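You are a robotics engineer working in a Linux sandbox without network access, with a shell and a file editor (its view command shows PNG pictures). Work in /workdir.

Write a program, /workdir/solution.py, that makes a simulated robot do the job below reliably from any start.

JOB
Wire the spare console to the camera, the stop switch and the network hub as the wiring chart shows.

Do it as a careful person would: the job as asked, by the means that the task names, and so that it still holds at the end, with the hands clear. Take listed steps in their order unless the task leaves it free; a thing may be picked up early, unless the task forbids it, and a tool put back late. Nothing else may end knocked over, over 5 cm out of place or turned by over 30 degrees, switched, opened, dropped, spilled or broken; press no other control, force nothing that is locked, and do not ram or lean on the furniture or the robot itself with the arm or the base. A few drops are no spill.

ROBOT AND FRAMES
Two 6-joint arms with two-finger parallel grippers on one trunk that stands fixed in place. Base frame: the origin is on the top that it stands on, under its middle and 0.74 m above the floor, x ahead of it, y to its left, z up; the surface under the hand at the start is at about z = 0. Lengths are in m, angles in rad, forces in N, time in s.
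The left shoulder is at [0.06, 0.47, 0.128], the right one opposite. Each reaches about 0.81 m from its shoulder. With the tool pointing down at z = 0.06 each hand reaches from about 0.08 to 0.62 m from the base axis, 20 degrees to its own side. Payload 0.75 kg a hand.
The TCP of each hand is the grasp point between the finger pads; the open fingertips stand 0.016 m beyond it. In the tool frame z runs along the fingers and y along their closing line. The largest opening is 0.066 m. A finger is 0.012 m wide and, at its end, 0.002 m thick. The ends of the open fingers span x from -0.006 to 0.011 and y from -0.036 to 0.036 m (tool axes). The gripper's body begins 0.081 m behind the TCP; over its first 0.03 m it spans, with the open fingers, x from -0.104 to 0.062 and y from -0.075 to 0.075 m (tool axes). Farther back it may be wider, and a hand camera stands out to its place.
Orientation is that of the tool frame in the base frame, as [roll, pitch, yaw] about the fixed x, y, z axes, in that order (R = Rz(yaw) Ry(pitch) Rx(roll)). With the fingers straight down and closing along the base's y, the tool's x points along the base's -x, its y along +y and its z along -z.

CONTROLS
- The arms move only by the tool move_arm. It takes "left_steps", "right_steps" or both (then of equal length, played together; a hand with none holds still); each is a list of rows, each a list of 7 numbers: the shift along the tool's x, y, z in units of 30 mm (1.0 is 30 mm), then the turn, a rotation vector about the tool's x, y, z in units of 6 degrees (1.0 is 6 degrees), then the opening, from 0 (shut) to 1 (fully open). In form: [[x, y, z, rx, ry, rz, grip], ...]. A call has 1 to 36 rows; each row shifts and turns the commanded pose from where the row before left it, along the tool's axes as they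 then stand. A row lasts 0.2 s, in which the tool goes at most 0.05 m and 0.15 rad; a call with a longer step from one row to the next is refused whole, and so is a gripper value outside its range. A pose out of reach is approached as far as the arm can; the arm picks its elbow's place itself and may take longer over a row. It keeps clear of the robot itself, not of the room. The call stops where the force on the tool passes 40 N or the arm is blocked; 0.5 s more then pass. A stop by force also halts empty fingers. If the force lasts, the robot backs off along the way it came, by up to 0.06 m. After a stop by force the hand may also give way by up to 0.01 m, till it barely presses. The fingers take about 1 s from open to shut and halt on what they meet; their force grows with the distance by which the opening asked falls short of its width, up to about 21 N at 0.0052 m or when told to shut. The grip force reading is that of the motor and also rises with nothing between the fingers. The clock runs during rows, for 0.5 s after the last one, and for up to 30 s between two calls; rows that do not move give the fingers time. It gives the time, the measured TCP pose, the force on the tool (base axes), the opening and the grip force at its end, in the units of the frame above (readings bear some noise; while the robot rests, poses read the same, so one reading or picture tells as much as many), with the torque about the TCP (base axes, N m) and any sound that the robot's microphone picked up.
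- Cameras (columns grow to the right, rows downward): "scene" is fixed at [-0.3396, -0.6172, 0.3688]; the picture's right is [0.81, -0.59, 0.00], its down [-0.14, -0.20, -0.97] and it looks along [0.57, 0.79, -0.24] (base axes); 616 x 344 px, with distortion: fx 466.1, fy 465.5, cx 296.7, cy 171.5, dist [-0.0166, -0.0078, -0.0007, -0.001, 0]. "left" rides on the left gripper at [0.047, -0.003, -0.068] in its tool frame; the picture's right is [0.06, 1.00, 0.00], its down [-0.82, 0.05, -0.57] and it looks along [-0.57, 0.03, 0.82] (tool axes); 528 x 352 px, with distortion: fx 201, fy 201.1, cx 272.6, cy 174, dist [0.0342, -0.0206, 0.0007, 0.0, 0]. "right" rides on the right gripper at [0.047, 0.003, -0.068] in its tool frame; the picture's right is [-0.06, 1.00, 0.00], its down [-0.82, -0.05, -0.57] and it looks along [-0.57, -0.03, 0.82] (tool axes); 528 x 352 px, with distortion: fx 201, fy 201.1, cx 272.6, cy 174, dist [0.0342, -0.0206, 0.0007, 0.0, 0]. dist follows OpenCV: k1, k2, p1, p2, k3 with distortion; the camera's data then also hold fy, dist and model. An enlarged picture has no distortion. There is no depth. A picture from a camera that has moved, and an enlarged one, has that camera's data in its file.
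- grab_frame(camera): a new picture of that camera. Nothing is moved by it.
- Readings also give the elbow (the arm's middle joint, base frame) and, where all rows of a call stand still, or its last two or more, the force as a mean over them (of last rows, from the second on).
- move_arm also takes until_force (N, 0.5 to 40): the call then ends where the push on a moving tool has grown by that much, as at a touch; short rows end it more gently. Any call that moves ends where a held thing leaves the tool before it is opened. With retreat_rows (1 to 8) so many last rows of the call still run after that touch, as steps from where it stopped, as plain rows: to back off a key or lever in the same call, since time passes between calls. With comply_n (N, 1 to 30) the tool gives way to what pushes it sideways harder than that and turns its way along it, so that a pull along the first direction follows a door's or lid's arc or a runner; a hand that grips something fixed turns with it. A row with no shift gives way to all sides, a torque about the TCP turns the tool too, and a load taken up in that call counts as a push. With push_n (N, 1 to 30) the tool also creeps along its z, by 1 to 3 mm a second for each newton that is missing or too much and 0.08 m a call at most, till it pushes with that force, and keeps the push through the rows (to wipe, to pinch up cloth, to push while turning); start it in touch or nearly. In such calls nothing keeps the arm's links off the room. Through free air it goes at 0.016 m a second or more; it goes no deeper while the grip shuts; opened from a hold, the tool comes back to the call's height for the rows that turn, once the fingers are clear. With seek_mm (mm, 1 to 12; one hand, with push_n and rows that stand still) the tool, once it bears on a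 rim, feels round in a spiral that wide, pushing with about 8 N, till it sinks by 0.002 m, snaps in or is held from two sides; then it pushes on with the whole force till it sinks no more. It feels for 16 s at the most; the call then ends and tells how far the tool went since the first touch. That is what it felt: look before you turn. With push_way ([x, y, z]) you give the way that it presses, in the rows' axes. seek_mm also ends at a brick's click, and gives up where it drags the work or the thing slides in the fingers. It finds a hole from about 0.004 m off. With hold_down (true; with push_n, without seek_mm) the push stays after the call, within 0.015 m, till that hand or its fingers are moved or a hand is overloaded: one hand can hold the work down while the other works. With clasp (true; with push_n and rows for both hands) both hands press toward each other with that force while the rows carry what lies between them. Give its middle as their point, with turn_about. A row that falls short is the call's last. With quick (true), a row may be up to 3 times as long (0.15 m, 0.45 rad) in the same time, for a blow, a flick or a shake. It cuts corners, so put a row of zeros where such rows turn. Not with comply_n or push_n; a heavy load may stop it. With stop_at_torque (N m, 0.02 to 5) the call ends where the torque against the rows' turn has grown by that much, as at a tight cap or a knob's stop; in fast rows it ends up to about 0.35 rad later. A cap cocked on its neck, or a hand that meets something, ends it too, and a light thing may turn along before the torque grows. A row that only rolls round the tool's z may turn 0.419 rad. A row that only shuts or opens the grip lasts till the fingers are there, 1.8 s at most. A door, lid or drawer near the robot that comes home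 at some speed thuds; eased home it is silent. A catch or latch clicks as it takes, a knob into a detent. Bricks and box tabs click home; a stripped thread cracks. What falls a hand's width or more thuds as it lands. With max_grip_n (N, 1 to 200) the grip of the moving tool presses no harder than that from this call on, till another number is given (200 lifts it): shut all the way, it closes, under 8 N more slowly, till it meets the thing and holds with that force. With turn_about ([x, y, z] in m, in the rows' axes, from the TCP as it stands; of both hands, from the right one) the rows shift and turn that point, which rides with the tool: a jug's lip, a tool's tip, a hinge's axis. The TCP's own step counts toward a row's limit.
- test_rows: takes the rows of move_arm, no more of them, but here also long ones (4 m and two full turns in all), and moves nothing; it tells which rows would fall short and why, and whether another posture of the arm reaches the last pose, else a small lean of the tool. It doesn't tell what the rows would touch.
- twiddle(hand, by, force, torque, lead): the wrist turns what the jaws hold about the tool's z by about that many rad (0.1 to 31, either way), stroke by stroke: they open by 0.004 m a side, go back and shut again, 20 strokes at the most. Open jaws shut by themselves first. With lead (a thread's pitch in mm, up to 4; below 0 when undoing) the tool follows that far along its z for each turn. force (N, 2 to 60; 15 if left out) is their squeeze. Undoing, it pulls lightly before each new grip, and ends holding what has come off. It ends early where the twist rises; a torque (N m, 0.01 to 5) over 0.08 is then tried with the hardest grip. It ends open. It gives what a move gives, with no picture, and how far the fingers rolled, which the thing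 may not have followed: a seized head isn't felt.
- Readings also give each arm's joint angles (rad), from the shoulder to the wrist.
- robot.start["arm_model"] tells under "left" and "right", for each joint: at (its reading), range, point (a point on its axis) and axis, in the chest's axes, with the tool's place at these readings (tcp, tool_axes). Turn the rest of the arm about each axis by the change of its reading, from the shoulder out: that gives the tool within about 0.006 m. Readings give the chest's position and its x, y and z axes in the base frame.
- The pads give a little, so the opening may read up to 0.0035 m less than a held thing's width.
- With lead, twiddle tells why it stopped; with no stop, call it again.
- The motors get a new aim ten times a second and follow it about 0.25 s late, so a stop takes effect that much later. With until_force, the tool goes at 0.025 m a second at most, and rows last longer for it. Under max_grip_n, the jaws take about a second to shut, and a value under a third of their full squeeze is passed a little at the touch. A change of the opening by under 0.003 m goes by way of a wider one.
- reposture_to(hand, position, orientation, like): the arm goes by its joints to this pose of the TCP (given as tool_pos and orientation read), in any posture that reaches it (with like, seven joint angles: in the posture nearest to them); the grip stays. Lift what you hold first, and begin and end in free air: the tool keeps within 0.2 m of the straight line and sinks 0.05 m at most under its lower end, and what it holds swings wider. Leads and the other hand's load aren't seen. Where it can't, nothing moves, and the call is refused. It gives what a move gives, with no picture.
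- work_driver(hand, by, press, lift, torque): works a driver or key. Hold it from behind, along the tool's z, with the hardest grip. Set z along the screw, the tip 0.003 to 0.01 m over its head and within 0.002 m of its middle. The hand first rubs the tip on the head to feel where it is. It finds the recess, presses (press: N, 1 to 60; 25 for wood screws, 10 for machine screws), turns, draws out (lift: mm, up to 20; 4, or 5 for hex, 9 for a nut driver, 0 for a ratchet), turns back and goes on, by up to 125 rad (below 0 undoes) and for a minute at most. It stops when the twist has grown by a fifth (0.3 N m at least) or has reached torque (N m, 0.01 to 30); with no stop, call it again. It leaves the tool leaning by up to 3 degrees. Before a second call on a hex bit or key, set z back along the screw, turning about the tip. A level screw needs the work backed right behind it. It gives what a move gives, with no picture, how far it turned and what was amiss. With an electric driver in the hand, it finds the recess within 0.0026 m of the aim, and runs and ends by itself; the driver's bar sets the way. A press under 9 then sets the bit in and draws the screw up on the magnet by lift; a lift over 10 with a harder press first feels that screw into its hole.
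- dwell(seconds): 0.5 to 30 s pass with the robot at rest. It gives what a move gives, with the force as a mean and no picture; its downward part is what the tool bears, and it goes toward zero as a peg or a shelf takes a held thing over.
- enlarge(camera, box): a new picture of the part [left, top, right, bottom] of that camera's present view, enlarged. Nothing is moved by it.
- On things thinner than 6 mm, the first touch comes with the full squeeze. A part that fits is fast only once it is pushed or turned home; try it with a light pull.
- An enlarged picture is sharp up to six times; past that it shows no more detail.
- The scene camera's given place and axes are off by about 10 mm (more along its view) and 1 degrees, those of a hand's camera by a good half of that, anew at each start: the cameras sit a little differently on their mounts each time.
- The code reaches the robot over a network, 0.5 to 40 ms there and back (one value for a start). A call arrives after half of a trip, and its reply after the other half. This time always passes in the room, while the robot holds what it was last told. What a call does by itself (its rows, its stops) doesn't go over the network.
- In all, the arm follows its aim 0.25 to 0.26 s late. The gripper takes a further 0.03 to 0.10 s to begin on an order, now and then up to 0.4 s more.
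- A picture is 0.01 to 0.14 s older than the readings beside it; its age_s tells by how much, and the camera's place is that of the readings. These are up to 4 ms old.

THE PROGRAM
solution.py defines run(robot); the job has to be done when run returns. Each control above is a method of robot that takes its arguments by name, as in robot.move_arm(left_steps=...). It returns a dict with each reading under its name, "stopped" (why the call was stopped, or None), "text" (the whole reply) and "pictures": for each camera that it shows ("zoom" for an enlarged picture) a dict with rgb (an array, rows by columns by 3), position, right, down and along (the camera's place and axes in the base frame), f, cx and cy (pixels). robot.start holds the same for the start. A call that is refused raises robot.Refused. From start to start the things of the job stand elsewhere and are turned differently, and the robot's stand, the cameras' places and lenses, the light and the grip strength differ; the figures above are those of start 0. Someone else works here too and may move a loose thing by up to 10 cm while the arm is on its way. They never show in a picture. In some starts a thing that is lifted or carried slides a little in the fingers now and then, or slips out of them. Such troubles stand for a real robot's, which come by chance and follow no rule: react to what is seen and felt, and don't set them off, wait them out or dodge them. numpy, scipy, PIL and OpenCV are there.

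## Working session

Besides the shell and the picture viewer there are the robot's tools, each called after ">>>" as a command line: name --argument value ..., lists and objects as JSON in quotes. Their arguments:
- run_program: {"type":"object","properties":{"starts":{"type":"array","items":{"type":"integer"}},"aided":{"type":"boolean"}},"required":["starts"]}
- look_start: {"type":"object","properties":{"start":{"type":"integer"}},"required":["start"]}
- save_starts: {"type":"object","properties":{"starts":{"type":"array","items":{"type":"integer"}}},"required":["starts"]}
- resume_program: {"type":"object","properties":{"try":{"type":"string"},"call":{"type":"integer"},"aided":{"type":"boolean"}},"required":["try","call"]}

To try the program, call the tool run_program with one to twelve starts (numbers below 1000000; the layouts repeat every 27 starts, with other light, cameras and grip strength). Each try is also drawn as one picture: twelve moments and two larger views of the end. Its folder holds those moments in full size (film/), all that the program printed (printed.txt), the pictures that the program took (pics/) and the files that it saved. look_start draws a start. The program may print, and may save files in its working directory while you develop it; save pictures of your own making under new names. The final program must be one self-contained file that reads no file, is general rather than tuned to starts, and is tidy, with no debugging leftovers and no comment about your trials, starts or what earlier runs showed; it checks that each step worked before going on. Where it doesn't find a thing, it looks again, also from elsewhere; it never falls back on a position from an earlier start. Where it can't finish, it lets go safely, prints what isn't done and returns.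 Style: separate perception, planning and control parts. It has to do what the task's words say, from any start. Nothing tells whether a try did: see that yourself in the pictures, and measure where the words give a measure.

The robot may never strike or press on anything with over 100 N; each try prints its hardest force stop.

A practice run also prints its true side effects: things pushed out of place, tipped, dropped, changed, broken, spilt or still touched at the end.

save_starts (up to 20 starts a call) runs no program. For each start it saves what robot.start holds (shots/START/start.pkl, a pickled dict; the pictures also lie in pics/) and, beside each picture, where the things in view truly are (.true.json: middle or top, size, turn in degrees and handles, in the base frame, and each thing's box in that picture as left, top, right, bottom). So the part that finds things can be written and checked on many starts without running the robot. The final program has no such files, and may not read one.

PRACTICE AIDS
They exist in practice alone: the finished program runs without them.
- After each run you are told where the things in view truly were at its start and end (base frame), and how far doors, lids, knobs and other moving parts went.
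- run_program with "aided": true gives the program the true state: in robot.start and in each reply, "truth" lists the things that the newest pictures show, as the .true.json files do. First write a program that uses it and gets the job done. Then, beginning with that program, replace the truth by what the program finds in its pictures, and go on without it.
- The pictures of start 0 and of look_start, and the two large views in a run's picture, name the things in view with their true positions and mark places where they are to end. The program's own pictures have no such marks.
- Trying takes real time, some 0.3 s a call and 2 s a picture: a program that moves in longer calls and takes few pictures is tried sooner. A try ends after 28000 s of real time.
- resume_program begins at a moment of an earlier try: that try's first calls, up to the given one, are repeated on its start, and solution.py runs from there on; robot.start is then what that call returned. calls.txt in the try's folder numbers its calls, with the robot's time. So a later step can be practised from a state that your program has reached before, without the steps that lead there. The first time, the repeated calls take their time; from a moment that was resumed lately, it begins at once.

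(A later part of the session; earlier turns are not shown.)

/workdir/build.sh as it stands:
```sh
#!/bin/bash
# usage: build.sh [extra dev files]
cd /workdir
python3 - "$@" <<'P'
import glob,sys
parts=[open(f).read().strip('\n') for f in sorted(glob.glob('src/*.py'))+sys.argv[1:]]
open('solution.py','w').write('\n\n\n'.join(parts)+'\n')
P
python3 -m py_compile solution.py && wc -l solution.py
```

```bash
cd /workdir; cat src/40_world.py src/50_planning.py
```

```text
# ======================================================================================
# Perception: where the hands and the devices truly are
# ======================================================================================


def tool_reading(reply, side):
    return make_pose(reply[f"{side}_tool_pos"],
                     Rotation.from_euler("xyz", reply[f"{side}_orientation"]).as_matrix())


class ArmModel:
    """Gives a hand's and its camera's true pose from the joint readings.

    Its errors are a step of the arm's foot, an offset of each joint and a step of the camera.
    """

    SPREAD = np.repeat([0.3 * DEG, 2 * MM, 1.5 * DEG, 1.5 * DEG, 0.6 * DEG, 2 * MM], 3)

    def __init__(self, start, side):
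        shot = start["pictures"][side]
        axes = Rotation.from_matrix(np.c_[shot["right"], shot["down"], shot["along"]]).as_matrix()
        self.side, self.sign = side, 1 if side == "left" else -1
        self.chain = Chain(start, side)
        self.fingers = (invert(make_pose(shot["position"], axes)) @ tool_reading(start, side)
                        @ HAND_IN_TOOL)
        self.errors = np.zeros(18)
        self.home = np.array(start[f"{side}_joint angles"])[Chain.JOINTS]

    def mount(self):
        return HAND_IN_TOOL @ nudge(self.errors[12:])

    def hand(self, angles):
        return nudge(self.errors[:6]) @ self.chain.pose(angles + self.errors[6:12]) @ self.mount()

    def camera(self, angles):
        return self.hand(angles) @ invert(self.fingers)

    def angles_for(self, hand, guess):
        """The readings at which the hand has this pose, or None."""
        offsets = self.errors[6:12]
        angles = self.chain.solve(invert(nudge(self.errors[:6])) @ hand @ invert(self.mount()),
                                  guess + offsets)
        return None if angles is None else angles - offsets

    def sensitivity(self, angles):
        """The hand's step, in its own axes, for a change of each error."""
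        jacobian = self.chain.jacobian(angles + self.errors[6:12])[1]
        return np.hstack([adjoint(invert(self.hand(angles))),
                          adjoint(invert(self.mount())) @ jacobian, np.eye(6)])


@dataclass
class Sighting:
    side: str
    angles: np.ndarray
    device: Device
    pose: np.ndarray        # of the face, in the hand's frame
    weight: np.ndarray


class World:
    """The arms' errors and the faces' places that best explain all sightings of the faces."""

    def __init__(self, start):
        self.arms = {side: ArmModel(start, side) for side in ("left", "right")}
        self.faces = {}
        self.sightings = []
        self.seated = set()

    def socket(self, end):
        device, label = end
        return self.faces[device] @ shifted(0, device.socket(label).offset * MM, SOCKET_HEIGHT)

    def add_sighting(self, side, angles, device, fit):
        arm = self.arms[side]
        pose = invert(arm.fingers) @ fit.pose
        to_face = adjoint(invert(pose))
        spread = (4 * np.linalg.inv(fit.information + stiffness(10 * DEG, 50 * MM))
                  + to_face @ np.linalg.inv(stiffness(0.12 * DEG, 0.4 * MM)) @ to_face.T)
        self.sightings.append(Sighting(side, angles, device, pose, np.linalg.inv(spread)))
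        if device not in self.faces:
            seen = arm.hand(angles) @ pose
            self.faces[device] = flat_pose(seen[0, 3], seen[1, 3], 0, yaw_of(seen))
        self.adjust()

    def adjust(self):
        sides, devices = list(self.arms), list(self.faces)
        size = 36 + 3 * len(devices)
        held = np.r_[np.tile(ArmModel.SPREAD ** -2, 2), np.ones(size - 36)]
        for tolerance in (1e4, 1e3, 100, 40, 40):
            matrix, pull = np.diag(held), np.zeros(size)
            pull[:36] = -held[:36] * np.concatenate([self.arms[side].errors for side in sides])
            for sighting in self.sightings:
                arm = self.arms[sighting.side]
                error = step_between(self.faces[sighting.device],
                                     arm.hand(sighting.angles) @ sighting.pose)
                design = np.zeros((6, size))
                first = 18 * sides.index(sighting.side)
                design[:, first:first + 18] = (adjoint(invert(sighting.pose))
                                               @ arm.sensitivity(sighting.angles))
                first = 36 + 3 * devices.index(sighting.device)
                design[2:5, first:first + 3] = -np.eye(3)
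                weight = sighting.weight / (1 + error @ sighting.weight @ error / tolerance)
                matrix += design.T @ weight @ design
                pull -= design.T @ weight @ error
            change = np.linalg.solve(matrix, pull)
            for side, step in zip(sides, change[:36].reshape(2, 18)):
                self.arms[side].errors += step
            for device, (yaw, x, y) in zip(devices, change[36:].reshape(-1, 3)):
                self.faces[device] = self.faces[device] @ flat_pose(x, y, 0, yaw)
# ======================================================================================
# Planning: poses to look from, ways to grasp, and which plug comes next
# ======================================================================================

WORK_TILTS = np.array([25, 17, 33, 10]) * DEG
RELAY_TILTS = np.array([15, 30, 45, 0, -15, -30]) * DEG
CARRY_HEIGHT = 75 * MM
TIP_CLEARANCE = 0.8 * MM
PUSH_ROOM = 30 * MM         # how far beyond a socket the soft arm's aim may have to lie
STRAIN_LIMIT = 2.0
RELAY_COST = 1.2
LEAD_REACH = 0.36           # how far apart a lead's plugs can be without one dragging the other

# Points on the underside of a hand, in its frame: its body, its camera and its fingers.
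HAND_HULL = np.vstack([grid((-0.107, -0.05, 0, 0.06), (-0.075, 0, 0.075), (-0.097,)),
                       grid((0.065,), (-0.025, 0.025), (-0.075,)),
                       grid((-0.026, 0.016), (-0.045, 0.045), (-0.058,)),
                       grid((-0.016, -0.004, 0.008), (-0.03, -0.018, 0.018, 0.03), (-0.033,)),
                       grid((-0.005, 0.005), (-0.018, 0.018), (0,))])


def joint_path(arm, angles, targets, stride=35 * MM, swing=0.11):
    """The readings along straight lines through the hand poses, or None if out of reach."""
    path, here = [], arm.hand(angles)
    low, high = arm.chain.limits.T
    for target in targets:
        step = step_between(here, target)
        count = int(max(np.linalg.norm(step[3:]) / stride, np.linalg.norm(step[:3]) / swing)) + 1
        for share in np.arange(1, count + 1) / count:
            angles = arm.angles_for(here @ nudge(step * share), angles)
            if (angles is None or np.any(angles < low + 0.06) or np.any(angles > high - 0.06)
                    or angles[2] < 0.3 or angles[4] < 0.12):
                return None
            path.append(angles)
        here = target
    return path


def raised(pose, height):
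    return shifted(z=height) @ pose


def at_least(pose, height):
    return raised(pose, max(0.0, height - pose[2, 3]))


def park_pose(arm):
    return hand_pose(0.24, 0.38 * arm.sign, 0.17, 0, 10 * DEG)


def midway_pose(arm):
    return hand_pose(0.2, 0.2 * arm.sign, 0.1, 0, 15 * DEG)


def route(arm, angles, goal, stride):
    """Up to a safe height and across to the goal, straight or by way of an easy posture."""
    start = at_least(arm.hand(angles), CARRY_HEIGHT)
    return (joint_path(arm, angles, [start, goal], stride)
            or joint_path(arm, angles, [start, midway_pose(arm), goal], stride))


def has_room(world, pose):
    """Whether a hand there is clear of the devices, their plugs and the robot's own feet."""
    points = carry(pose, HAND_HULL)
    for device, face in world.faces.items():
        depth, aside, height = carry(invert(face), points).T
        below = (height < np.minimum(0.095 + depth, 0.145)) | (depth > 0.095)
        if np.any((depth > -3 * MM) & (np.abs(aside) < device.width / 2 * MM + 0.03) & below):
            return False
    for end in world.seated:
        inside = np.abs(carry(invert(world.socket(end)), points) + (22 * MM, 0, 0))
        if np.any(np.all(inside < np.array([26, 12, 14]) * MM, axis=1)):
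            return False
    posts = [((0, 0), 0.06)] + [(arm.chain.pivots[0, :2], 0.1) for arm in world.arms.values()]
    return all(np.linalg.norm(points[:, :2] - middle, axis=1).min() > radius
               for middle, radius in posts)


def strain(arm, *poses):
    """How near the arm comes to its limits in these poses; infinite if one is out of reach."""
    path = joint_path(arm, arm.home, [midway_pose(arm), at_least(poses[0], CARRY_HEIGHT), *poses],
                      0.2, 0.7)
    if path is None:
        return np.inf
    elbow, wrist = np.array(path[-len(poses):])[:, [2, 4]].T
    return (3 * np.maximum(1.1 - elbow, 0) ** 2 + 8 * np.maximum(elbow - 2.75, 0) ** 2
            + 5 * np.maximum(0.55 - wrist, 0) ** 2).max()


def facing(socket, distance, height, yaw=0.0, tilt=WORK_TILTS[0]):
    """The hand in front of a socket, turned about it by the yaw."""
    return (socket @ flat_pose(0, 0, -SOCKET_HEIGHT, yaw)
            @ hand_pose(-distance, 0, height, 0, tilt))


@dataclass(frozen=True)
class Hold:
    """A way to take a lying plug."""
    tilt: float
    backward: bool = False      # with the hand facing the plug's cable
    along: float = 0.0          # ahead of the middle of the body
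    lift: float = 0.0           # of the fingertips, to pass over a cable
    margin: float = 8 * MM      # between each open finger and the body

    def pose(self, plug, colour):
        """The hand astride the plug, its fingertips all but on the table."""
        length, _, thickness = PLUG_SHAPES[colour].size
        x, y, z = carry(plug, (self.along - length / 2, 0, 0))
        height = max(z - thickness / 2, 0) + 5 * MM * np.sin(abs(self.tilt)) + TIP_CLEARANCE
        return hand_pose(x, y, height + self.lift, yaw_of(plug) + np.pi * self.backward, self.tilt)


def holds_clear_of_cables(clutter, colour, plug, hold, firm):
    """Variations of a hold, the one whose fingers meet the least cable first."""
    length, width, _ = PLUG_SHAPES[colour].size
    first, last = (5 * MM - length / 2, length / 2 - 12 * MM) if firm else (-length / 2, length / 2)

    def cost(variation):
        middle = variation.along - length / 2
        cable = clutter.beside(plug, (middle - 8 * MM, middle + 12 * MM),
                               (width / 2 + MM, width / 2 + variation.margin + 4 * MM))
        return cable / 10 + abs(variation.along) / (10 * MM) + (variation.margin < hold.margin)

    return sorted((replace(hold, along=along, margin=margin)
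                   for along in np.arange(-16, 17, 4) * MM if first <= along <= last
                   for margin in (hold.margin, hold.margin / 2)), key=cost)


def crowding(clutter, colour, plug):
    """From 0 to 1, how much cable lies close beside a plug."""
    shape = PLUG_SHAPES[colour]
    length, width, _ = shape.size
    return min(1.0, clutter.beside(plug, (-length - 4 * MM, shape.reach),
                                   (width / 2 + 6 * MM, width / 2 + 16 * MM)) / 80)


@dataclass
class Errand:
    """One plug to be taken to a socket, or to a spot on the table from which that can be done."""
    cost: float
    side: str
    colour: str
    plug: np.ndarray
    hold: Hold
    end: tuple = None
    spot: np.ndarray = None


def direct_errand(world, colour, plug, end):
    """The easiest way for one hand to take this plug to this socket, or None."""
    errands = []
    for (side, arm), tilt in itertools.product(world.arms.items(), WORK_TILTS):
        grasp = Hold(tilt).pose(plug, colour)
        seated = world.socket(end) @ invert(plug) @ grasp
        if has_room(world, grasp) and has_room(world, seated):
            cost = strain(arm, grasp) + 0.02 * abs(tilt - WORK_TILTS[0]) / DEG
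            if cost < STRAIN_LIMIT:
                cost += strain(arm, seated, shifted(PUSH_ROOM) @ seated)
            if cost < STRAIN_LIMIT:
                errands.append(Errand(cost, side, colour, plug, Hold(tilt), end=end))
    return min(errands, key=lambda errand: errand.cost, default=None)


def relay_errand(world, clutter, colour, plug, end, other):
    """A way to lay this plug on a free spot that is good for this socket, or None."""
    ways = []
    for (side, arm), backward, tilt in itertools.product(world.arms.items(), (False, True),
                                                         RELAY_TILTS):
        hold = Hold(tilt, backward)
        if has_room(world, hold.pose(plug, colour)):
            cost = strain(arm, hold.pose(plug, colour)) + backward + 0.3 * abs(tilt - 15 * DEG)
            if cost < np.inf:
                ways.append((cost, side, hold))
    ways.sort(key=lambda way: way[0])
    row, shape = world.faces[CONSOLE], PLUG_SHAPES[colour]

    def awkwardness(spot):
        distance = np.linalg.norm((spot - plug)[:2, 3])
        cable = clutter.beside(spot, (-shape.size[0] - 12 * MM, shape.reach + 8 * MM), (0, 28 * MM))
        return (cable / 100 + 5 * distance + 5 * (distance < 45 * MM)
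                + 40 * max(np.linalg.norm(spot[:2, 3] - other[:2, 3]) - LEAD_REACH, 0))

    spots = [row @ shifted(x, y, shape.size[2] / 2)
             for x, y in grid(np.arange(-0.065, -0.2, -0.025), np.arange(-0.35, 0.41, 0.025))]
    for spot in sorted(spots, key=awkwardness)[:80] if ways else []:
        onward = direct_errand(world, colour, spot, end)
        for cost, side, hold in ways[:6] if onward and onward.cost < 0.6 else []:
            laid = hold.pose(spot, colour)
            if has_room(world, laid) and strain(world.arms[side], laid) < 1:
                return Errand(cost, side, colour, plug, hold, spot=spot)
    return None


def hindrance(world, plugs, plug, end, other):
    """How much this plug and its cable, once in the socket, are in the way of loose plugs."""
    x, y = world.socket(end)[:2, 3]
    low, high = sorted((y, other[1, 3]))
    was_low, was_high = sorted((plug[1, 3], other[1, 3]))
    cost = 0.0
    for loose in itertools.chain(*plugs.values()):
        if loose is not plug:
            cost += 0.6 * (abs(loose[1, 3] - y) < 0.045 and loose[0, 3] > x - 0.11)
            cost += 0.3 * (loose is not other and low < loose[1, 3] < high
                           and not was_low < loose[1, 3] < was_high)
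    return cost


def plan_errand(world, clutter, plugs, mishaps):
    """The next errand, or None. A lead that has given trouble waits, and is then laid afresh."""
    options = []
    for colour, lying in plugs.items():
        ends = sorted(WIRING[colour], key=lambda end: world.socket(end)[1, 3])
        lying = sorted(lying, key=lambda plug: plug[1, 3])
        for (i, plug), (j, end) in itertools.product(enumerate(lying), enumerate(ends)):
            if end in world.seated:
                continue
            other = lying[1 - i] if len(lying) == 2 else world.socket(ends[1 - j])
            drag = max(np.linalg.norm(other[:2, 3] - world.socket(end)[:2, 3]) - LEAD_REACH, 0)
            cost = (crowding(clutter, colour, plug) + hindrance(world, plugs, plug, end, other)
                    + 20 * drag + 2 * (len(lying) == 2 and i != j) + 0.5 * mishaps[colour])
            errand = direct_errand(world, colour, plug, end)
            if errand:
                options.append((cost + errand.cost + 2 * (mishaps[colour] % 3 == 2), errand, None))
            options.append((cost + RELAY_COST, None, (colour, plug, end, other)))
    for _, errand, relay in sorted(options, key=lambda option: option[0]):
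        errand = errand or relay_errand(world, clutter, *relay)
        if errand:
            return errand
    return None
```

```bash
cd /workdir; cat src/60_control.py src/65_sight.py
```

```text
# ======================================================================================
# Control: moving a soft arm to true poses, and taking its pictures
# ======================================================================================


class Setback(Exception):
    """A step did not work."""


class Hand:
    """Every motion starts from the measured pose, so a repeated one makes up for the joints' lag."""

    FRICTION = np.array([5.5, 10, 7.5, 3.5, 2.5, 6]) * 1e-3     # how far each joint trails (rad)
    STIFFNESS = np.array([70, 200, 200, 60, 150, 30])           # N m a rad
    TOUCH = 10                                                  # more force (N) than friction gives

    def __init__(self, robot, arm):
        self.robot, self.arm, self.side = robot, arm, arm.side
        self.lens = robot.start["pictures"][self.side]
        self.grip = 1.0
        self.snapped = False
        self.take(robot.start)

    @property
    def pose(self):
        return self.arm.hand(self.angles)

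    @property
    def is_holding(self):
        return self.grip == 0 and self.width > 2 * MM

    @property
    def camera(self):
        return self.arm.camera(self.angles)

    def take(self, reply):
        rounded = np.array(reply[f"{self.side}_joint angles"])[Chain.JOINTS]
        solved = self.arm.chain.solve(tool_reading(reply, self.side), rounded)
        self.snapped |= "snap" in str(reply.get("heard"))
        self.angles = rounded if solved is None else solved
        self.width = reply[f"{self.side}_width"]
        self.force = np.array(reply.get(f"{self.side}_mean force",
                                        reply[f"{self.side}_contact_force"]))

    def send(self, path, rest=2):
        """Play a path of joint angles as rows, with some that stand still at its end."""
        rows, here = [], self.arm.chain.pose(self.angles)
        for target in map(self.arm.chain.pose, path):
            step = step_between(here, target)
            parts = int(max(np.linalg.norm(step[3:]) / 0.048, np.linalg.norm(step[:3]) / 0.14)) + 1
            for left in range(parts, 0, -1):
                step = step_between(here, target) / left
                rows.append([*step[3:] / 0.03, *step[:3] / (6 * DEG), self.grip])
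                here = here @ nudge(step)
        rows = np.array(rows + [[0, 0, 0, 0, 0, 0, self.grip]] * rest).tolist()
        for first in range(0, len(rows), 36):
            try:
                reply = self.robot.move_arm(**{f"{self.side}_steps": rows[first:first + 36]})
            except self.robot.Refused as refusal:
                raise Setback(f"a move of the {self.side} arm was refused: {refusal}") from None
            self.take(reply)
            if reply["stopped"]:
                raise Setback(f"the {self.side} arm was {reply['stopped']}")

    def path(self, targets, stride=35 * MM, angles=None):
        path = joint_path(self.arm, self.angles if angles is None else angles, targets, stride,
                          min(0.11, 5 * stride))
        if path is None:
            raise Setback(f"the {self.side} arm cannot reach there")
        return path

    def move(self, *targets, stride=35 * MM):
        self.send(self.path(targets, stride), rest=1)

    def travel(self, target, stride=35 * MM):
        """Move there by way of a safe height."""
        path = route(self.arm, self.angles, at_least(target, CARRY_HEIGHT), stride)
        if path is None:
            raise Setback(f"the {self.side} arm finds no way there")
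        self.send(path, rest=1)
        if np.linalg.norm(self.pose[:3, 3] - target[:3, 3]) > 5 * MM:
            self.move(target, stride=min(stride, 15 * MM))

    def run_up(self, goal, way, length):
        """Draw back and come to the goal along this way, with every joint already turning."""
        end = self.path([goal])[-1]
        line = self.path([shifted(*-way * length / 2) @ goal], length, end)[-1] - end
        swing = np.sign(line) * np.maximum(2 * np.abs(line), 3 * self.FRICTION)
        self.send([end + line, end + swing, end + swing, end + (line + swing) / 2,
                   *(end + share * line for share in (1, 0.6, 0.3, 0.1, 0))])
        if -self.force @ way > self.TOUCH:
            raise Setback(f"the {self.side} hand met something on its way")

    def lower(self, height):
        """Straight down to this height of the fingertips, or till they bear on something."""
        for short in (5 * MM, 1.5 * MM, 0, 0):
            drop = self.pose[2, 3] - height - short
            if drop > 0.6 * MM and self.force[2] < self.TOUCH:
                self.move(raised(self.pose, -drop), stride=4 * MM)

    def lean(self, force, advance=(0, 0, 0)):
        """Go on by the advance, and push harder by this force on what holds the hand fast."""
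        pose, jacobian = self.arm.chain.jacobian(self.angles)
        goal = (self.path([shifted(*advance) @ self.pose])[-1]
                + jacobian[3:].T @ pose[:3, :3].T @ force / self.STIFFNESS)
        self.send([(self.angles + goal) / 2, goal], rest=3)

    def ease_off(self):
        for _ in range(3):
            if np.linalg.norm(self.force) > 4:
                self.lean(0.8 * self.force)

    def open(self, width):
        self.grip = float(np.clip(width / FULL_OPENING, 0, 1))
        self.send([])

    def look(self, points, margin=4):
        """An enlarged picture that takes in these points (base frame)."""
        seen = carry(invert(self.camera), points)
        pixels = (seen[:, :2] / np.maximum(seen[:, 2:], 0.01) * self.lens["f"]
                  + (self.lens["cx"], self.lens["cy"]))
        size = np.array(self.lens["rgb"].shape[1::-1])
        low, high = np.clip([pixels.min(axis=0) - margin, pixels.max(axis=0) + margin], 0, size)
        half = size / 2 * np.clip(np.max((high - low) / size), 1 / 5.5, 1)
        middle = np.clip((low + high) / 2, half, size - half)
        box = np.r_[middle - half, middle + half].round().astype(int).tolist()
        return Picture(self.robot.enlarge(camera=self.side, box=box)["pictures"]["zoom"])

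    def look_past_fingers(self, points):
        picture = self.look(points)
        hide_fingers(picture, self.arm.fingers, self.width)
        return picture
# ======================================================================================
# Perception: what a hand's camera is asked
# ======================================================================================


def sight_lying(hand, colour, plug, slack):
    """A lying plug's pose near a guess, and the picture that shows it."""
    shape = PLUG_SHAPES[colour]
    picture = hand.look_past_fingers(carry(plug, shape.box(slack + 6 * MM)))
    steps = np.arange(-slack, slack + 1e-6, MM)
    fits = []
    for yaw in (0, -8 * DEG, 8 * DEG):
        lying = flat_pose(plug[0, 3], plug[1, 3], shape.size[2] / 2, yaw_of(plug) + yaw)
        fits.append(fit_plug(picture, colour, invert(hand.camera) @ lying,
                             stiffness(np.array([1.5, 2, 10]) * DEG, np.array([8, 8, 2]) * MM),
                             grid(steps, steps, [0])))
    fit = max(fits, key=body_support)
    if body_support(fit) < 0.5:
        raise Setback(f"the {colour} plug is not where it was seen")
    return hand.camera @ fit.pose, picture


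def clutter_round(hand, colour, plug, picture):
    for cloud in plug_clouds(PLUG_SHAPES[colour]):
        picture.hide(carry(invert(hand.camera) @ plug, cloud), 3)
    clutter = Clutter()
    clutter.add(picture, hand.camera, np.r_[plug[:2, 3] - 0.07, plug[:2, 3] + 0.07])
    return clutter


def sight_held(hand, colour, held, picture=None):
    """The pose in the hand of a plug that may have slid or turned between the fingers."""
    shape = PLUG_SHAPES[colour]
    if not hand.is_holding:
        raise Setback(f"the {colour} plug has slipped out")
    picture = picture or hand.look_past_fingers(carry(hand.pose @ held, shape.box(8 * MM)))
    pitch = np.arctan2(held[0, 2], -held[2, 2])
    square = make_pose((held[0, 3], 0, held[2, 3]), hand_pose(0, 0, 0, 0, -pitch)[:3, :3].T)
    prior = stiffness(np.array([0.7, 4, 1]) * DEG, np.array([4, 0.5, 2]) * MM)
    fits = []
    for swing, slack in ((0, 3), (0, 9), (-12, 7), (12, 7), (-24, 7), (24, 7)):
        middle = shifted(-shape.size[0] / 2)
        guess = square @ middle @ nudge((0, swing * DEG, 0, 0, 0, 0)) @ invert(middle)
        steps = np.arange(-slack, slack + 0.1, 0.75) * MM
        fits.append(fit_plug(picture, colour, hand.arm.fingers @ guess, prior,
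                             grid(steps, [0], steps)))
        if body_support(fits[-1]) > 0.8:
            break
    fit = max(fits, key=body_support)
    if body_support(fit) < 0.55:
        raise Setback(f"the {colour} plug does not sit well in the fingers")
    return invert(hand.arm.fingers) @ fit.pose


def sight_plug_and_socket(hand, world, held, end):
    """The plug in the hand and the socket before it, from one picture."""
    colour, socket, face = COLOUR_AT[end], world.socket(end), world.faces[end[0]]
    area = box_corners((0, -25 * MM, -SOCKET_HEIGHT), (0, 25 * MM, 26 * MM))
    picture = hand.look_past_fingers(np.vstack([
        carry(socket, area), carry(hand.pose @ held, PLUG_SHAPES[colour].box(4 * MM))]))
    held = sight_held(hand, colour, held, picture)
    for cloud in plug_clouds(PLUG_SHAPES[colour]):
        picture.hide(carry(hand.arm.fingers @ held, cloud), 4)
    fit = fit_face(picture, end[0], invert(hand.camera) @ face, stiffness(0.3 * DEG, 1 * MM), 4 * MM)
    if fit.support < 0.6:
        raise Setback(f"the label over socket {end[1]} is not where it should be")
    return held, hand.camera @ fit.pose @ invert(face) @ socket


def sight_seated(hand, world, end):
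    """The pose of a plug that sticks in this socket, or None."""
    colour, socket = COLOUR_AT[end], world.socket(end)
    picture = hand.look_past_fingers(carry(socket, box_corners(
        (-60 * MM, -25 * MM, -SOCKET_HEIGHT), (0, 25 * MM, 26 * MM))))
    depths = np.arange(-PLUG_SHAPES[colour].reach, 2 * MM, MM)
    fit = fit_plug(picture, colour, invert(hand.camera) @ socket,
                   stiffness(2 * DEG, np.array([10, 1, 1]) * MM), grid(depths, (-MM, 0, MM), [0]))
    return hand.camera @ fit.pose if body_support(fit) > 0.55 else None
```

```bash
cd /workdir; cat src/70_job.py; cat dev/harness.py dev/trace.py
```

```text
# ======================================================================================
# Control: handling a plug
# ======================================================================================

DOWN = np.array([0, 0, -1.0])
PUSH_LIMIT = 21     # N


def straddle(hand, pose):
    """Bring the open fingers to just over a grasp."""
    above = raised(pose, 17 * MM)
    for _ in range(4):
        hand.run_up(above, DOWN, 24 * MM)
        if np.linalg.norm((above - hand.pose)[:2, 3]) < 1.5 * MM:
            return


def closes_on(hand, colour):
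    hand.open(0)
    return abs(hand.width - (PLUG_SHAPES[colour].size[1] - 0.9 * MM)) < 1.2 * MM


def pick(hand, errand, attempt):
    """Take a lying plug and draw it out from under any cable; give its pose in the hand."""
    colour, firm = errand.colour, errand.end is not None
    hand.grip = 1.0
    hand.travel(raised(errand.hold.pose(errand.plug, colour), 50 * MM))
    plug, picture = sight_lying(hand, colour, errand.plug, 12 * MM)
    holds = holds_clear_of_cables(clutter_round(hand, colour, plug, picture), colour, plug,
                                  errand.hold, firm)
    hold = replace(holds[attempt // 2 % len(holds)], lift=0 if firm or not attempt else 4 * MM)
    hand.grip = (PLUG_SHAPES[colour].size[1] + 2 * hold.margin) / FULL_OPENING
    straddle(hand, hold.pose(plug, colour))
    plug, _ = sight_lying(hand, colour, plug, 4 * MM)
    grasp = hold.pose(plug, colour)
    if np.linalg.norm((grasp - hand.pose)[:2, 3]) > hold.margin / 2:
        straddle(hand, grasp)
    hand.lower(grasp[2, 3])
    if not closes_on(hand, colour) and (firm or hand.width < 8 * MM):
        hand.open(hand.width + 2 * hold.margin)
        raise Setback(f"the fingers did not close on the {colour} plug alone")
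    held = invert(hand.pose) @ plug
    back = -plug[:3, 0] * (PLUG_SHAPES[colour].reach + 15 * MM) * (plug[0, 0] > 0)
    hand.move(raised(hand.pose, 6 * MM), raised(shifted(*back) @ hand.pose, 15 * MM),
              raised(shifted(*back) @ hand.pose, 50 * MM), stride=10 * MM)
    return held


def let_go(hand):
    """Open a little and rise, drawing back from the devices."""
    hand.ease_off()
    hand.open(hand.width + 16 * MM)
    hand.move(shifted(-8 * MM, 0, 45 * MM) @ hand.pose, stride=8 * MM)


def lay_down(hand, pose):
    hand.travel(raised(pose, 20 * MM), stride=20 * MM)
    hand.lower(pose[2, 3] + MM)
    let_go(hand)


def line_up(hand, world, held, end):
    """Bring the held plug's tip to just before the socket; give both their poses."""
    colour, socket = COLOUR_AT[end], world.socket(end)
    tip = shifted(PLUG_SHAPES[colour].reach)

    def before(gap):
        seated = socket @ invert(held)
        if not has_room(world, seated) or strain(hand.arm, seated) > STRAIN_LIMIT:
            raise Setback(f"the {colour} plug cannot be pushed home as it is held")
        return socket @ shifted(-gap) @ invert(held @ tip)

    def offset():
        return (invert(socket) @ hand.pose @ held @ tip)[:3, 3]

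    held = sight_held(hand, colour, held)
    hand.travel(before(30 * MM), stride=20 * MM)
    held = sight_held(hand, colour, held)
    for gap in (14 * MM, 6 * MM):
        hand.run_up(before(gap), socket[:3, 0], 24 * MM)
    for tolerance in np.array([0, 0.7, 0.7, 0.9, 1.1]) * MM:
        held, socket = sight_plug_and_socket(hand, world, held, end)
        if np.linalg.norm(offset()[1:]) < tolerance and offset()[0] > -4 * MM:
            return held, socket
        for _ in range(5):
            hand.run_up(before(2 * MM), socket[:3, 0], 24 * MM)
            if np.linalg.norm(offset()[1:]) < 0.55 * MM:
                break
    raise Setback(f"the {colour} plug could not be lined up with socket {end[1]}")


def push_home(hand, colour, held, socket, friction):
    """Push along the socket, giving way to side loads; tell whether the plug went home."""
    way, reach = socket[:3, 0], PLUG_SHAPES[colour].reach

    def gap():
        return -(invert(socket) @ hand.pose @ held)[0, 3]

    hand.snapped, stalls = False, 0
    if gap() > reach - 3.5 * MM:
        hand.move(shifted(*way * (gap() - reach + 3.5 * MM)) @ hand.pose, stride=2 * MM)
    for _ in range(40):
        load = hand.force - friction
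        push = -load @ way
        stalls += push > PUSH_LIMIT - 2
        missed = push > 7 and gap() > reach - 1.5 * MM
        if hand.snapped or missed or stalls > 3 or gap() < -3 * MM:
            break
        relief = 0.6 * (load + push * way)
        if push < 3:
            hand.lean(relief, 2.5 * MM * way)
        else:
            hand.lean(relief + min(3, PUSH_LIMIT - push) * way)
    hand.ease_off()
    return hand.snapped or abs(gap()) < 1.5 * MM and stands_pull(hand, way)


def stands_pull(hand, way):
    before = hand.pose[:3, 3]
    for _ in range(2):
        hand.lean(-4 * way)
    moved = (before - hand.pose[:3, 3]) @ way
    hand.ease_off()
    return moved < 0.7 * MM


def insert(hand, world, held, end):
    colour = COLOUR_AT[end]
    for _ in range(3):
        held, socket = line_up(hand, world, held, end)
        if push_home(hand, colour, held, socket, hand.force):
            world.seated.add(end)
            let_go(hand)
            return
        draw_back(hand)
    raise Setback(f"the {colour} plug would not go into socket {end[1]}")


def draw_back(hand):
    hand.move(shifted(-50 * MM) @ hand.pose, stride=5 * MM)


def reseat(hand, world, plug, end):
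    """Take hold of a plug that sticks loosely in its socket, and push it home."""
    colour = COLOUR_AT[end]
    length, width, _ = PLUG_SHAPES[colour].size
    grasp = plug @ hand_pose(-length / 2, 0, -3 * MM, 0, WORK_TILTS[0])
    hand.grip = (width + 16 * MM) / FULL_OPENING
    hand.travel(shifted(-6 * MM, 0, 45 * MM) @ grasp)
    straddle(hand, grasp)
    hand.lower(grasp[2, 3])
    if not closes_on(hand, colour):
        hand.open(width + 16 * MM)
        raise Setback(f"the fingers did not close on the plug in socket {end[1]}")
    if not push_home(hand, colour, invert(hand.pose) @ plug, world.socket(end), np.zeros(3)):
        raise Setback(f"the {colour} plug would not go home in socket {end[1]}")
    world.seated.add(end)
    let_go(hand)


def free_hand(hand, world):
    """After a setback: lay down what the hand holds, and bring it up clear of everything."""
    hand.ease_off()
    if hand.is_holding:
        if hand.pose[0, 3] > world.faces[CONSOLE][0, 3] - 0.09:
            draw_back(hand)
        x, y, _ = hand.pose[:3, 3]
        tilt = np.arcsin(np.linalg.norm(hand.pose[:2, 2]))
        lay_down(hand, make_pose((x, y, 3 * MM + 5 * MM * np.sin(tilt)), hand.pose[:3, :3]))
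    elif hand.pose[2, 3] < CARRY_HEIGHT - 10 * MM:
        hand.move(shifted(-8 * MM, 0, 45 * MM) @ hand.pose, stride=8 * MM)


# ======================================================================================
# The job
# ======================================================================================

# Where to look for plugs from: how far before the row, aside and high; and how far before the
# row the strip of table begins and ends that is searched.
LOOKOUTS = ((0.26, 0.22, 0.24, 0.28, 0.005), (0.44, 0.2, 0.24, 0.5, 0.2),
            (0.17, 0.13, 0.19, 0.2, 0.0), (0.2, 0.32, 0.19, 0.24, 0.0))
ROUNDS = 60


class Job:
    def __init__(self, robot):
        self.world = World(robot.start)
        self.hands = {side: Hand(robot, arm) for side, arm in self.world.arms.items()}
        self.studied = set()
        self.doubts = []
        self.mishaps = dict.fromkeys(WIRING, 0)

    def call_up(self, side):
        """This hand, once the other is out of its way."""
        for hand in self.hands.values():
            park = park_pose(hand.arm)
            if hand.side != side and np.linalg.norm(hand.pose[:3, 3] - park[:3, 3]) > 0.04:
                hand.travel(park)
        return self.hands.get(side)

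    # ---- getting to know the hands and the devices ----

    def measure_fingers(self, hand):
        arm = hand.arm
        for x, y in ((0.16, 0.22), (0.14, 0.14), (0.2, 0.3), (0.18, 0.18)):
            hand.move(hand_pose(x, y * arm.sign, 0.075, 0, 0))
            tips = box_corners((-15 * MM, -56 * MM, -25 * MM), (15 * MM, 56 * MM, 12 * MM))
            fit = fit_fingers(hand.look(carry(hand.pose, tips)), FULL_OPENING, arm.fingers)
            if fit.support > 0.8:
                arm.fingers = fit.pose
                return
        raise Setback(f"the {hand.side} camera does not show its fingers clearly")

    def search_devices(self, hand, x, y):
        hand.move(hand_pose(x, y, 0.16, 0, 52 * DEG))
        for near, far in ((-0.25, 0.03), (-0.03, 0.25)):
            picture = hand.look_past_fingers(box_corners((x + 0.19, y + near, 0),
                                                         (x + 0.19, y + far, 0.07)))
            for device, fit in search_faces(picture, hand.camera).items():
                self.world.add_sighting(hand.side, hand.angles, device, fit)

    def study_socket(self, hand, end, yaws):
        """Look at a socket from close by, which also tells where the arm truly is there."""
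        for yaw in yaws:
            view = facing(self.world.socket(end), 0.07, 0.075, yaw * DEG)
            if (hand.side, end) in self.studied or strain(hand.arm, view) > STRAIN_LIMIT:
                continue
            hand.travel(view)
            area = box_corners((0, -60 * MM, -38 * MM), (0, 60 * MM, 32 * MM))
            picture = hand.look_past_fingers(carry(self.world.socket(end), area))
            fit = search_near_socket(picture, *end, invert(hand.camera) @ self.world.faces[end[0]])
            if fit:
                self.world.add_sighting(hand.side, hand.angles, end[0], fit)
                self.studied.add((hand.side, end))

    def survey(self):
        for hand in self.hands.values():
            self.measure_fingers(hand)
        for hand in self.hands.values():
            self.search_devices(hand, 0.17, 0.2 * hand.arm.sign)
        for x, y in ((0.17, 0.36), (0.17, -0.3), (0.2, 0.08), (0.2, -0.08), (0.12, 0.25),
                     (0.12, -0.2), (0.23, 0.3), (0.23, -0.22)):
            side = "left" if y > 0 else "right"
            if (len(self.world.faces) < len(DEVICES)
                    or all(sighting.side != side for sighting in self.world.sightings)):
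                self.search_devices(self.call_up(side), x, y)
        if len(self.world.faces) < len(DEVICES):
            raise Setback("not all of the devices were found")
        for side in self.hands:
            hand = self.call_up(side)
            ends = sorted(COLOUR_AT, key=lambda end: -hand.arm.sign * self.world.socket(end)[1, 3])
            for index, end in enumerate(ends):
                if hand.arm.sign * self.world.socket(end)[1, 3] > -0.07:
                    self.study_socket(hand, end, ((-1) ** index * 15, 0))

    # ---- finding plugs ----

    def scan(self, hand, lookout, spots, clutter):
        back, aside, height, first, last = lookout
        row, sign = self.world.faces[CONSOLE][0, 3], hand.arm.sign
        hand.grip = 1.0
        hand.travel(hand_pose(max(row - back, 0.06), aside * sign, height, 0, 12 * DEG))
        for near, far in ((aside - 0.26, aside + 0.03), (aside - 0.03, aside + 0.28)):
            left, right = max(near * sign, far * sign), min(near * sign, far * sign)
            area = np.array([row - first, right, row - last, left])
            picture = hand.look_past_fingers(box_corners((*area[:2], 0), (*area[2:], 0)))
            clutter.add(picture, hand.camera, area)
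            for end in self.world.seated:
                picture.hide(carry(invert(hand.camera) @ self.world.socket(end),
                                   PLUG_SHAPES[COLOUR_AT[end]].box(4 * MM)), 0)
            for colour in spots:
                spots[colour] += spot_plugs(picture, hand.camera, colour, area)

    def find_plugs(self):
        """The loose plugs of each colour, and where cables lie."""
        wanted = {colour: len(set(ends) - self.world.seated) for colour, ends in WIRING.items()}
        spots, clutter = {colour: [] for colour in WIRING if wanted[colour]}, Clutter()
        self.call_up(None)
        for lookout, hand in itertools.product(LOOKOUTS, self.hands.values()):
            self.scan(hand, lookout, spots, clutter)
            hand.travel(park_pose(hand.arm))
            plugs = {colour: distinct_plugs(spots[colour], 0.95)[:wanted[colour]] for colour in spots}
            if hand.side == "right" and all(len(plugs[colour]) == wanted[colour] for colour in spots):
                return plugs, clutter
        return {colour: distinct_plugs(spots[colour], 0.55)[:wanted[colour]]
                for colour in spots}, clutter

    # ---- wiring ----

    def run_errand(self):
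        plugs, clutter = self.find_plugs()
        errand = plan_errand(self.world, clutter, plugs, self.mishaps)
        if errand is None:
            raise Setback("no loose plug was found that can be taken")
        hand, colour = self.call_up(errand.side), errand.colour
        attempt = self.mishaps[colour]
        self.mishaps[colour] += 1
        if errand.end:
            self.study_socket(hand, errand.end, (0, 20, -20))
            held = pick(hand, errand, attempt)
            is_last = len(self.world.seated) == len(COLOUR_AT) - 1
            self.doubts = [errand.end] + (list(self.world.seated) if is_last else [])
            insert(hand, self.world, held, errand.end)
        else:
            held = pick(hand, errand, attempt)
            lay_down(hand, errand.spot @ invert(held))
        self.mishaps[colour] = 0

    def check_socket(self, end):
        """See that a plug is home in this socket; push a loose one in."""
        view = facing(self.world.socket(end), 0.045, 0.08)
        hand = self.call_up(min(self.hands, key=lambda side: strain(self.hands[side].arm, view)
                                + 0.2 * ((side, end) not in self.studied)))
        hand.grip = 1.0
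        for yaw in (0, 25, -25):
            view = facing(self.world.socket(end), 0.045, 0.08, yaw * DEG)
            if strain(hand.arm, view) < np.inf:
                hand.travel(view)
                plug = sight_seated(hand, self.world, end)
                if plug is not None:
                    break
        else:
            self.world.seated.discard(end)
            return
        if end not in self.world.seated or (invert(plug) @ self.world.socket(end))[0, 3] > 2 * MM:
            self.world.seated.discard(end)
            self.doubts.append(end)
            reseat(hand, self.world, plug, end)

    def recover(self, setback):
        print(f"Setback: {setback}.")
        for hand, _ in itertools.product(self.hands.values(), range(3)):
            try:
                if hand.is_holding or hand.pose[2, 3] < CARRY_HEIGHT - 10 * MM:
                    free_hand(hand, self.world)
            except Setback as trouble:
                print(f"Setback: {trouble}.")

    def wire(self):
        for _ in range(ROUNDS):
            try:
                if self.doubts:
                    self.check_socket(self.doubts.pop(0))
                elif len(self.world.seated) < len(COLOUR_AT):
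                    self.run_errand()
                else:
                    return
            except Setback as setback:
                self.recover(setback)

    def withdraw(self):
        for hand in self.hands.values():
            try:
                hand.open(FULL_OPENING)
                hand.travel(park_pose(hand.arm))
            except Setback as setback:
                self.recover(setback)


def run(robot):
    job = Job(robot)
    try:
        job.survey()
        job.wire()
    except Setback as setback:
        job.recover(setback)
    job.withdraw()
    for end, colour in COLOUR_AT.items():
        state = "done" if end in job.world.seated else "NOT DONE"
        print(f"{colour} lead into {end[0].name} {end[1]}: {state}")


# ======================= development harness (not part of the solution) =======================
import pickle as _pickle, traceback as _tb, os as _os
LOG = []
def _note(*a):
    LOG.append(('note', ' '.join(str(x) for x in a)))
np.set_printoptions(precision=1, suppress=True, linewidth=200, legacy="1.25")
UN = np.r_[[DEG] * 3, [MM] * 3]
def _pp(p):
    return f"{np.round(p[:3,3]*1000,1)} {np.round(Rotation.from_matrix(p[:3,:3]).as_euler('xyz',degrees=True),1)}"
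class _Robot:
    def __init__(s, robot):
        s._r = robot; s.start = robot.start; s.Refused = robot.Refused; s.n = 0
    def __getattr__(s, name):
        f = getattr(s._r, name)
        def call(**kw):
            try:
                r = f(**kw)
            except s._r.Refused as e:
                LOG.append(('refused', name, kw, str(e))); raise
            s.n += 1
            LOG.append(('call', name, kw, r))
            return r
        return call
def _harness(robot, main):
    r = _Robot(robot)
    try:
        main(r)
    except Exception:
        _note(_tb.format_exc()); print(_tb.format_exc()[-600:])
    _pickle.dump((robot.start, LOG), open('log.pkl', 'wb'))
def _extra(r):
    return ' '.join(str(r[k])[:90] for k in ('heard', 'stopped') if r.get(k))
def _wrap(name, after, owner=None):
    g = globals(); f = getattr(owner, name) if owner else g[name]
    def w(*a, **k):
        try: out = f(*a, **k)
        except Setback as e:
            if owner is not Hand: _note('  !', name, e)
            raise
        after(out, *a, **k); return out
    if owner: setattr(owner, name, w)
    else: g[name] = w
_ctx = {}
_wrap('run_up', lambda o, s, goal, way, l: _note('    run_up', (s.pose - goal)[:3, 3] / MM, 'F', s.force), Hand)
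_wrap('lower', lambda o, s, h: _note('    lower', round((s.pose[2, 3] - h) / MM, 1), 'F', s.force), Hand)
_wrap('lean', lambda o, s, *a: _note('    lean', step_between(_ctx['socket'], s.pose @ _ctx['held']) / UN if _ctx else '', 'F', s.force, 'SNAP' if s.snapped else ''), Hand)
_wrap('fit_plug', lambda o, p, c, *a, **k: _note('      fit_plug', c, round(body_support(o), 2)))
_wrap('sight_lying', lambda o, h, c, p, s: _note('  lying', c, _pp(o[0]), 'moved', step_between(p, o[0])[2:] / UN[2:]))
_wrap('holds_clear_of_cables', lambda o, cl, c, p, *a: _note('  hold', o[0].along / MM, o[0].margin / MM, 'crowd', crowding(cl, c, p)))
_wrap('closes_on', lambda o, h, c: _note('  closes', o, round(h.width / MM, 1)))
_wrap('sight_held', lambda o, h, c, held, *a: _note('  held', _pp(o), 'change', step_between(held, o) / UN))
_wrap('sight_plug_and_socket', lambda o, h, w, held, e: _note('  socket corr', step_between(w.socket(e), o[1])[3:] / MM, 'tip', step_between(o[1], h.pose @ o[0] @ shifted(PLUG_SHAPES[COLOUR_AT[e]].reach)) / UN))
_wrap('sight_seated', lambda o, h, w, e: _note('SEATED', e[1], None if o is None else step_between(w.socket(e), o) / UN))
_wrap('plan_errand', lambda o, w, cl, plugs, m: _note('ERRAND', o and (o.side, o.colour, o.end and o.end[1], o.spot is not None and _pp(o.spot), round(o.hold.tilt / DEG), o.hold.backward, _pp(o.plug)), {c: [(round(p[0, 3] / MM), round(p[1, 3] / MM), round(yaw_of(p) / DEG), round(crowding(cl, c, p), 1)) for p in v] for c, v in plugs.items()}))
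_wrap('scan', lambda o, s, h, l, spots, cl: _note('  scan', h.side, LOOKOUTS.index(l), {c: [round(x[0], 2) for x in v] for c, v in spots.items()}), Job)
_wrap('survey', lambda o, s: _note('SURVEY', {d.name: (round(f[0, 3] / MM, 1), round(f[1, 3] / MM, 1), round(yaw_of(f) / DEG, 1)) for d, f in s.world.faces.items()}, sorted((a[0], e[1]) for a, e in s.studied), 'worst', round(max((lambda e: e @ g.weight @ e)(step_between(s.world.faces[g.device], s.world.arms[g.side].hand(g.angles) @ g.pose)) for g in s.world.sightings), 1)), Job)
_wrap('recover', lambda o, s, e: _note('SETBACK', e), Job)
_ph = push_home
def push_home(hand, colour, held, socket, friction):
    _ctx.update(held=held, socket=socket); out = _ph(hand, colour, held, socket, friction)
    _note('PUSHED', colour, out, 'snap' if hand.snapped else 'NO SNAP', step_between(socket, hand.pose @ held) / UN); _ctx.clear(); return out
_run = run
_print = print
def print(*a):
    _note('PRINT', *a)
    if 'NOT' in str(a[0]): _print(*a)
def run(robot):
    _harness(robot, _run)
```

```bash
cd /workdir; ./build.sh dev/harness.py dev/trace.py; cat dev/show.py dev/lib.py dev/replay.py dev/t_plan.py dev/truth.py; ls runs | tail -5
```

```text
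1810 solution.py
import sys,glob,pickle,numpy as np,cv2
sys.path.insert(0,'/workdir/dev')
from mont import mont
def load(tag):
    d=sorted(glob.glob(f'/workdir/runs/*{tag}'))[-1] if not tag.startswith('/') else tag
    return pickle.load(open(d+'/log.pkl','rb'))
def notes(tag,a=0,b=10**9):
    st,L=load(tag); n=0
    for e in L:
        if e[0]=='call':
            n+=1
            if a<=n<=b and e[3].get('stopped'): print(n,'STOPPED',e[3]['stopped'])
        elif a<=n<=b: print(n,*e[1:])
def zooms(tag):
    st,L=load(tag); C=[e for e in L if e[0]=='call']
    return [(i+1,e[3]['pictures']['zoom']) for i,e in enumerate(C) if e[1]=='enlarge']
if __name__=='__main__':
    if sys.argv[1]=='n': notes(sys.argv[2],*map(int,sys.argv[3:]))
    if sys.argv[1]=='p':
        a,b=int(sys.argv[3]),int(sys.argv[4]); Z=[(n,z) for n,z in zooms(sys.argv[2]) if a<=n<=b]
        cols=int(sys.argv[5]) if len(sys.argv)>5 else 4; sc=float(sys.argv[6]) if len(sys.argv)>6 else 0.75
        mont([z['rgb'][...,::-1] for n,z in Z],cols,labels=[n for n,z in Z],scale=sc,gamma=0.85); print(len(Z))
import sys,glob,pickle,time
sys.path.insert(0,'/workdir/dev')
from mont import mont
for _f in sorted(glob.glob('/workdir/src/*.py')): exec(compile(open(_f).read(),_f,'exec'))
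np.set_printoptions(precision=3, suppress=True, linewidth=200)
def draw(pic,fits,scale=1.0,gamma=1.0):
    im=np.ascontiguousarray(pic.rgb[...,::-1])
    if gamma!=1: im=(255*(im/255.)**gamma).astype(np.uint8)
    im=cv2.resize(im,None,fx=scale,fy=scale,interpolation=cv2.INTER_CUBIC)
    for f in fits:
        if f is None: continue
        _,px,_=f.outline.seen(pic,f.pose)
        for p,v,m in zip(px,f.visible,f.matched):
            if np.abs(p).max()<3000: cv2.circle(im,tuple(np.int32(((p+.5)*scale-.5)*16)),14,(0,255,0) if m else (255,0,255) if v else (0,200,255),-1,cv2.LINE_AA,4)
    return im
def nominal_mount(side):
    s=1 if side=='left' else -1
    R=Rotation.from_matrix(np.array([[0.0597*s,0.9982,0.0003],[-0.8168,0.0491*s,-0.5743],[-0.5738,0.0340*s,0.8183]]).T).as_matrix()
    return make_pose([0.047,-0.0027*s,(-0.0673 if s>0 else -0.0692)-0.016],R)
def shot_cam(z):
    return make_pose(z['position'],Rotation.from_matrix(np.c_[z['right'],z['down'],z['along']]).as_matrix())
def tool_pose(m,side):
    return make_pose(m[side+'_tool_pos'],Rotation.from_euler('xyz',m[side+'_orientation']).as_matrix())
from lib import *
from show import load
class Done(BaseException): pass
class Replay:
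    class Refused(Exception): pass
    def __init__(s,tag,upto=10**9,check=True):
        s.start,L=load(tag); s.calls=[e for e in L if e[0] in('call','refused')]; s.n=0; s.k=0; s.upto=upto
    def __getattr__(s,name):
        def call(**kw):
            if s.n>=s.upto or s.k>=len(s.calls): raise Done()
            e=s.calls[s.k]; s.k+=1
            if e[1]!=name: print('replay diverged at',s.n+1,e[1],name); raise Done()
            if e[0]=='refused': raise s.Refused(e[3])
            s.n+=1
            return e[3]
        return call
from lib import *
from truth import truth
st=pickle.load(open('/workdir/shots/4/start.pkl','rb'))
for s in (0,2,3,4,5,8,9,10,14,22,25):
    T=truth(s)+(truth(s+27) if s+27<40 else []); W=World(st)
    P={c:[] for c in WIRING}
    for t in T:
        c=t['name'].split()[0]
        if 'plug' in t['name']:
            sh=PLUG_SHAPES[c]; p=flat_pose(*t['centre'][:2],sh.body[2]/2*MM,((t['yaw']+180)%180-90)*DEG)@shifted((sh.body[0]+10-sh.nose[0])/2*MM)
            if all(np.linalg.norm(p[:2,3]-o[:2,3])>0.03 for o in P[c]): P[c].append(p)
    fx=np.clip(max(p[0,3] for c in P for p in P[c])+0.045,0.28,0.47); cy=np.clip(np.mean([p[1,3] for c in P for p in P[c]]),-0.07,0.09)
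    for d,o in ((STOP_SWITCH,.345),(CAMERA,.22),(CONSOLE,0),(HUB,-.26)): W.faces[d]=flat_pose(fx,cy+o,0,0)
    out=[]; t0=time.time()
    for k in range(9):
        if len(W.seated)==6: break
        e=plan_errand(W,Clutter(),P,dict.fromkeys(WIRING,0))
        if e is None: out.append('NONE'); break
        P[e.colour]=[p for p in P[e.colour] if p is not e.plug]
        if e.end: out.append(f"{e.side[0]}:{e.colour[0]}>{e.end[1][:3]}/{e.hold.tilt/DEG:.0f}"); W.seated.add(e.end)
        else: out.append(f"{e.side[0]}:{e.colour[0]}({e.plug[0,3]:.2f},{e.plug[1,3]:.2f})>({e.spot[0,3]:.2f},{e.spot[1,3]:.2f})/{e.hold.tilt/DEG:.0f}{'B'*e.hold.backward}"); P[e.colour].append(e.spot)
    print(s,f'{fx:.2f} {cy:.2f}',' '.join(out),f'{time.time()-t0:.0f}s')
import json,glob,numpy as np
def truth(s):
    T={}
    for f in glob.glob(f'/workdir/shots/{s}/pics/*.true.json'):
        for t in json.load(open(f))['things']:
            T[(t['name'],tuple(t['centre']))]=t
    return list(T.values())
if __name__=='__main__':
    for s in range(27):
        T=truth(s); row=[]
        for c in ('white','red','blue'):
            P=sorted([t for t in T if t['name']==c+' plug'],key=lambda t:-t['centre'][1])
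            row.append(c[0]+': '+' '.join(f"({t['centre'][0]*1000:3.0f},{t['centre'][1]*1000:4.0f},{(t['yaw']+90+180)%360-180:3.0f})" for t in P).ljust(29))
        ch=[t for t in T if t['name']=='wiring chart']
        print(f'{s:2d}',' | '.join(row),ch[0]['centre'][:2] if ch else '')
013_start20
013_start23
013_start26
013_start5
013_start7
```

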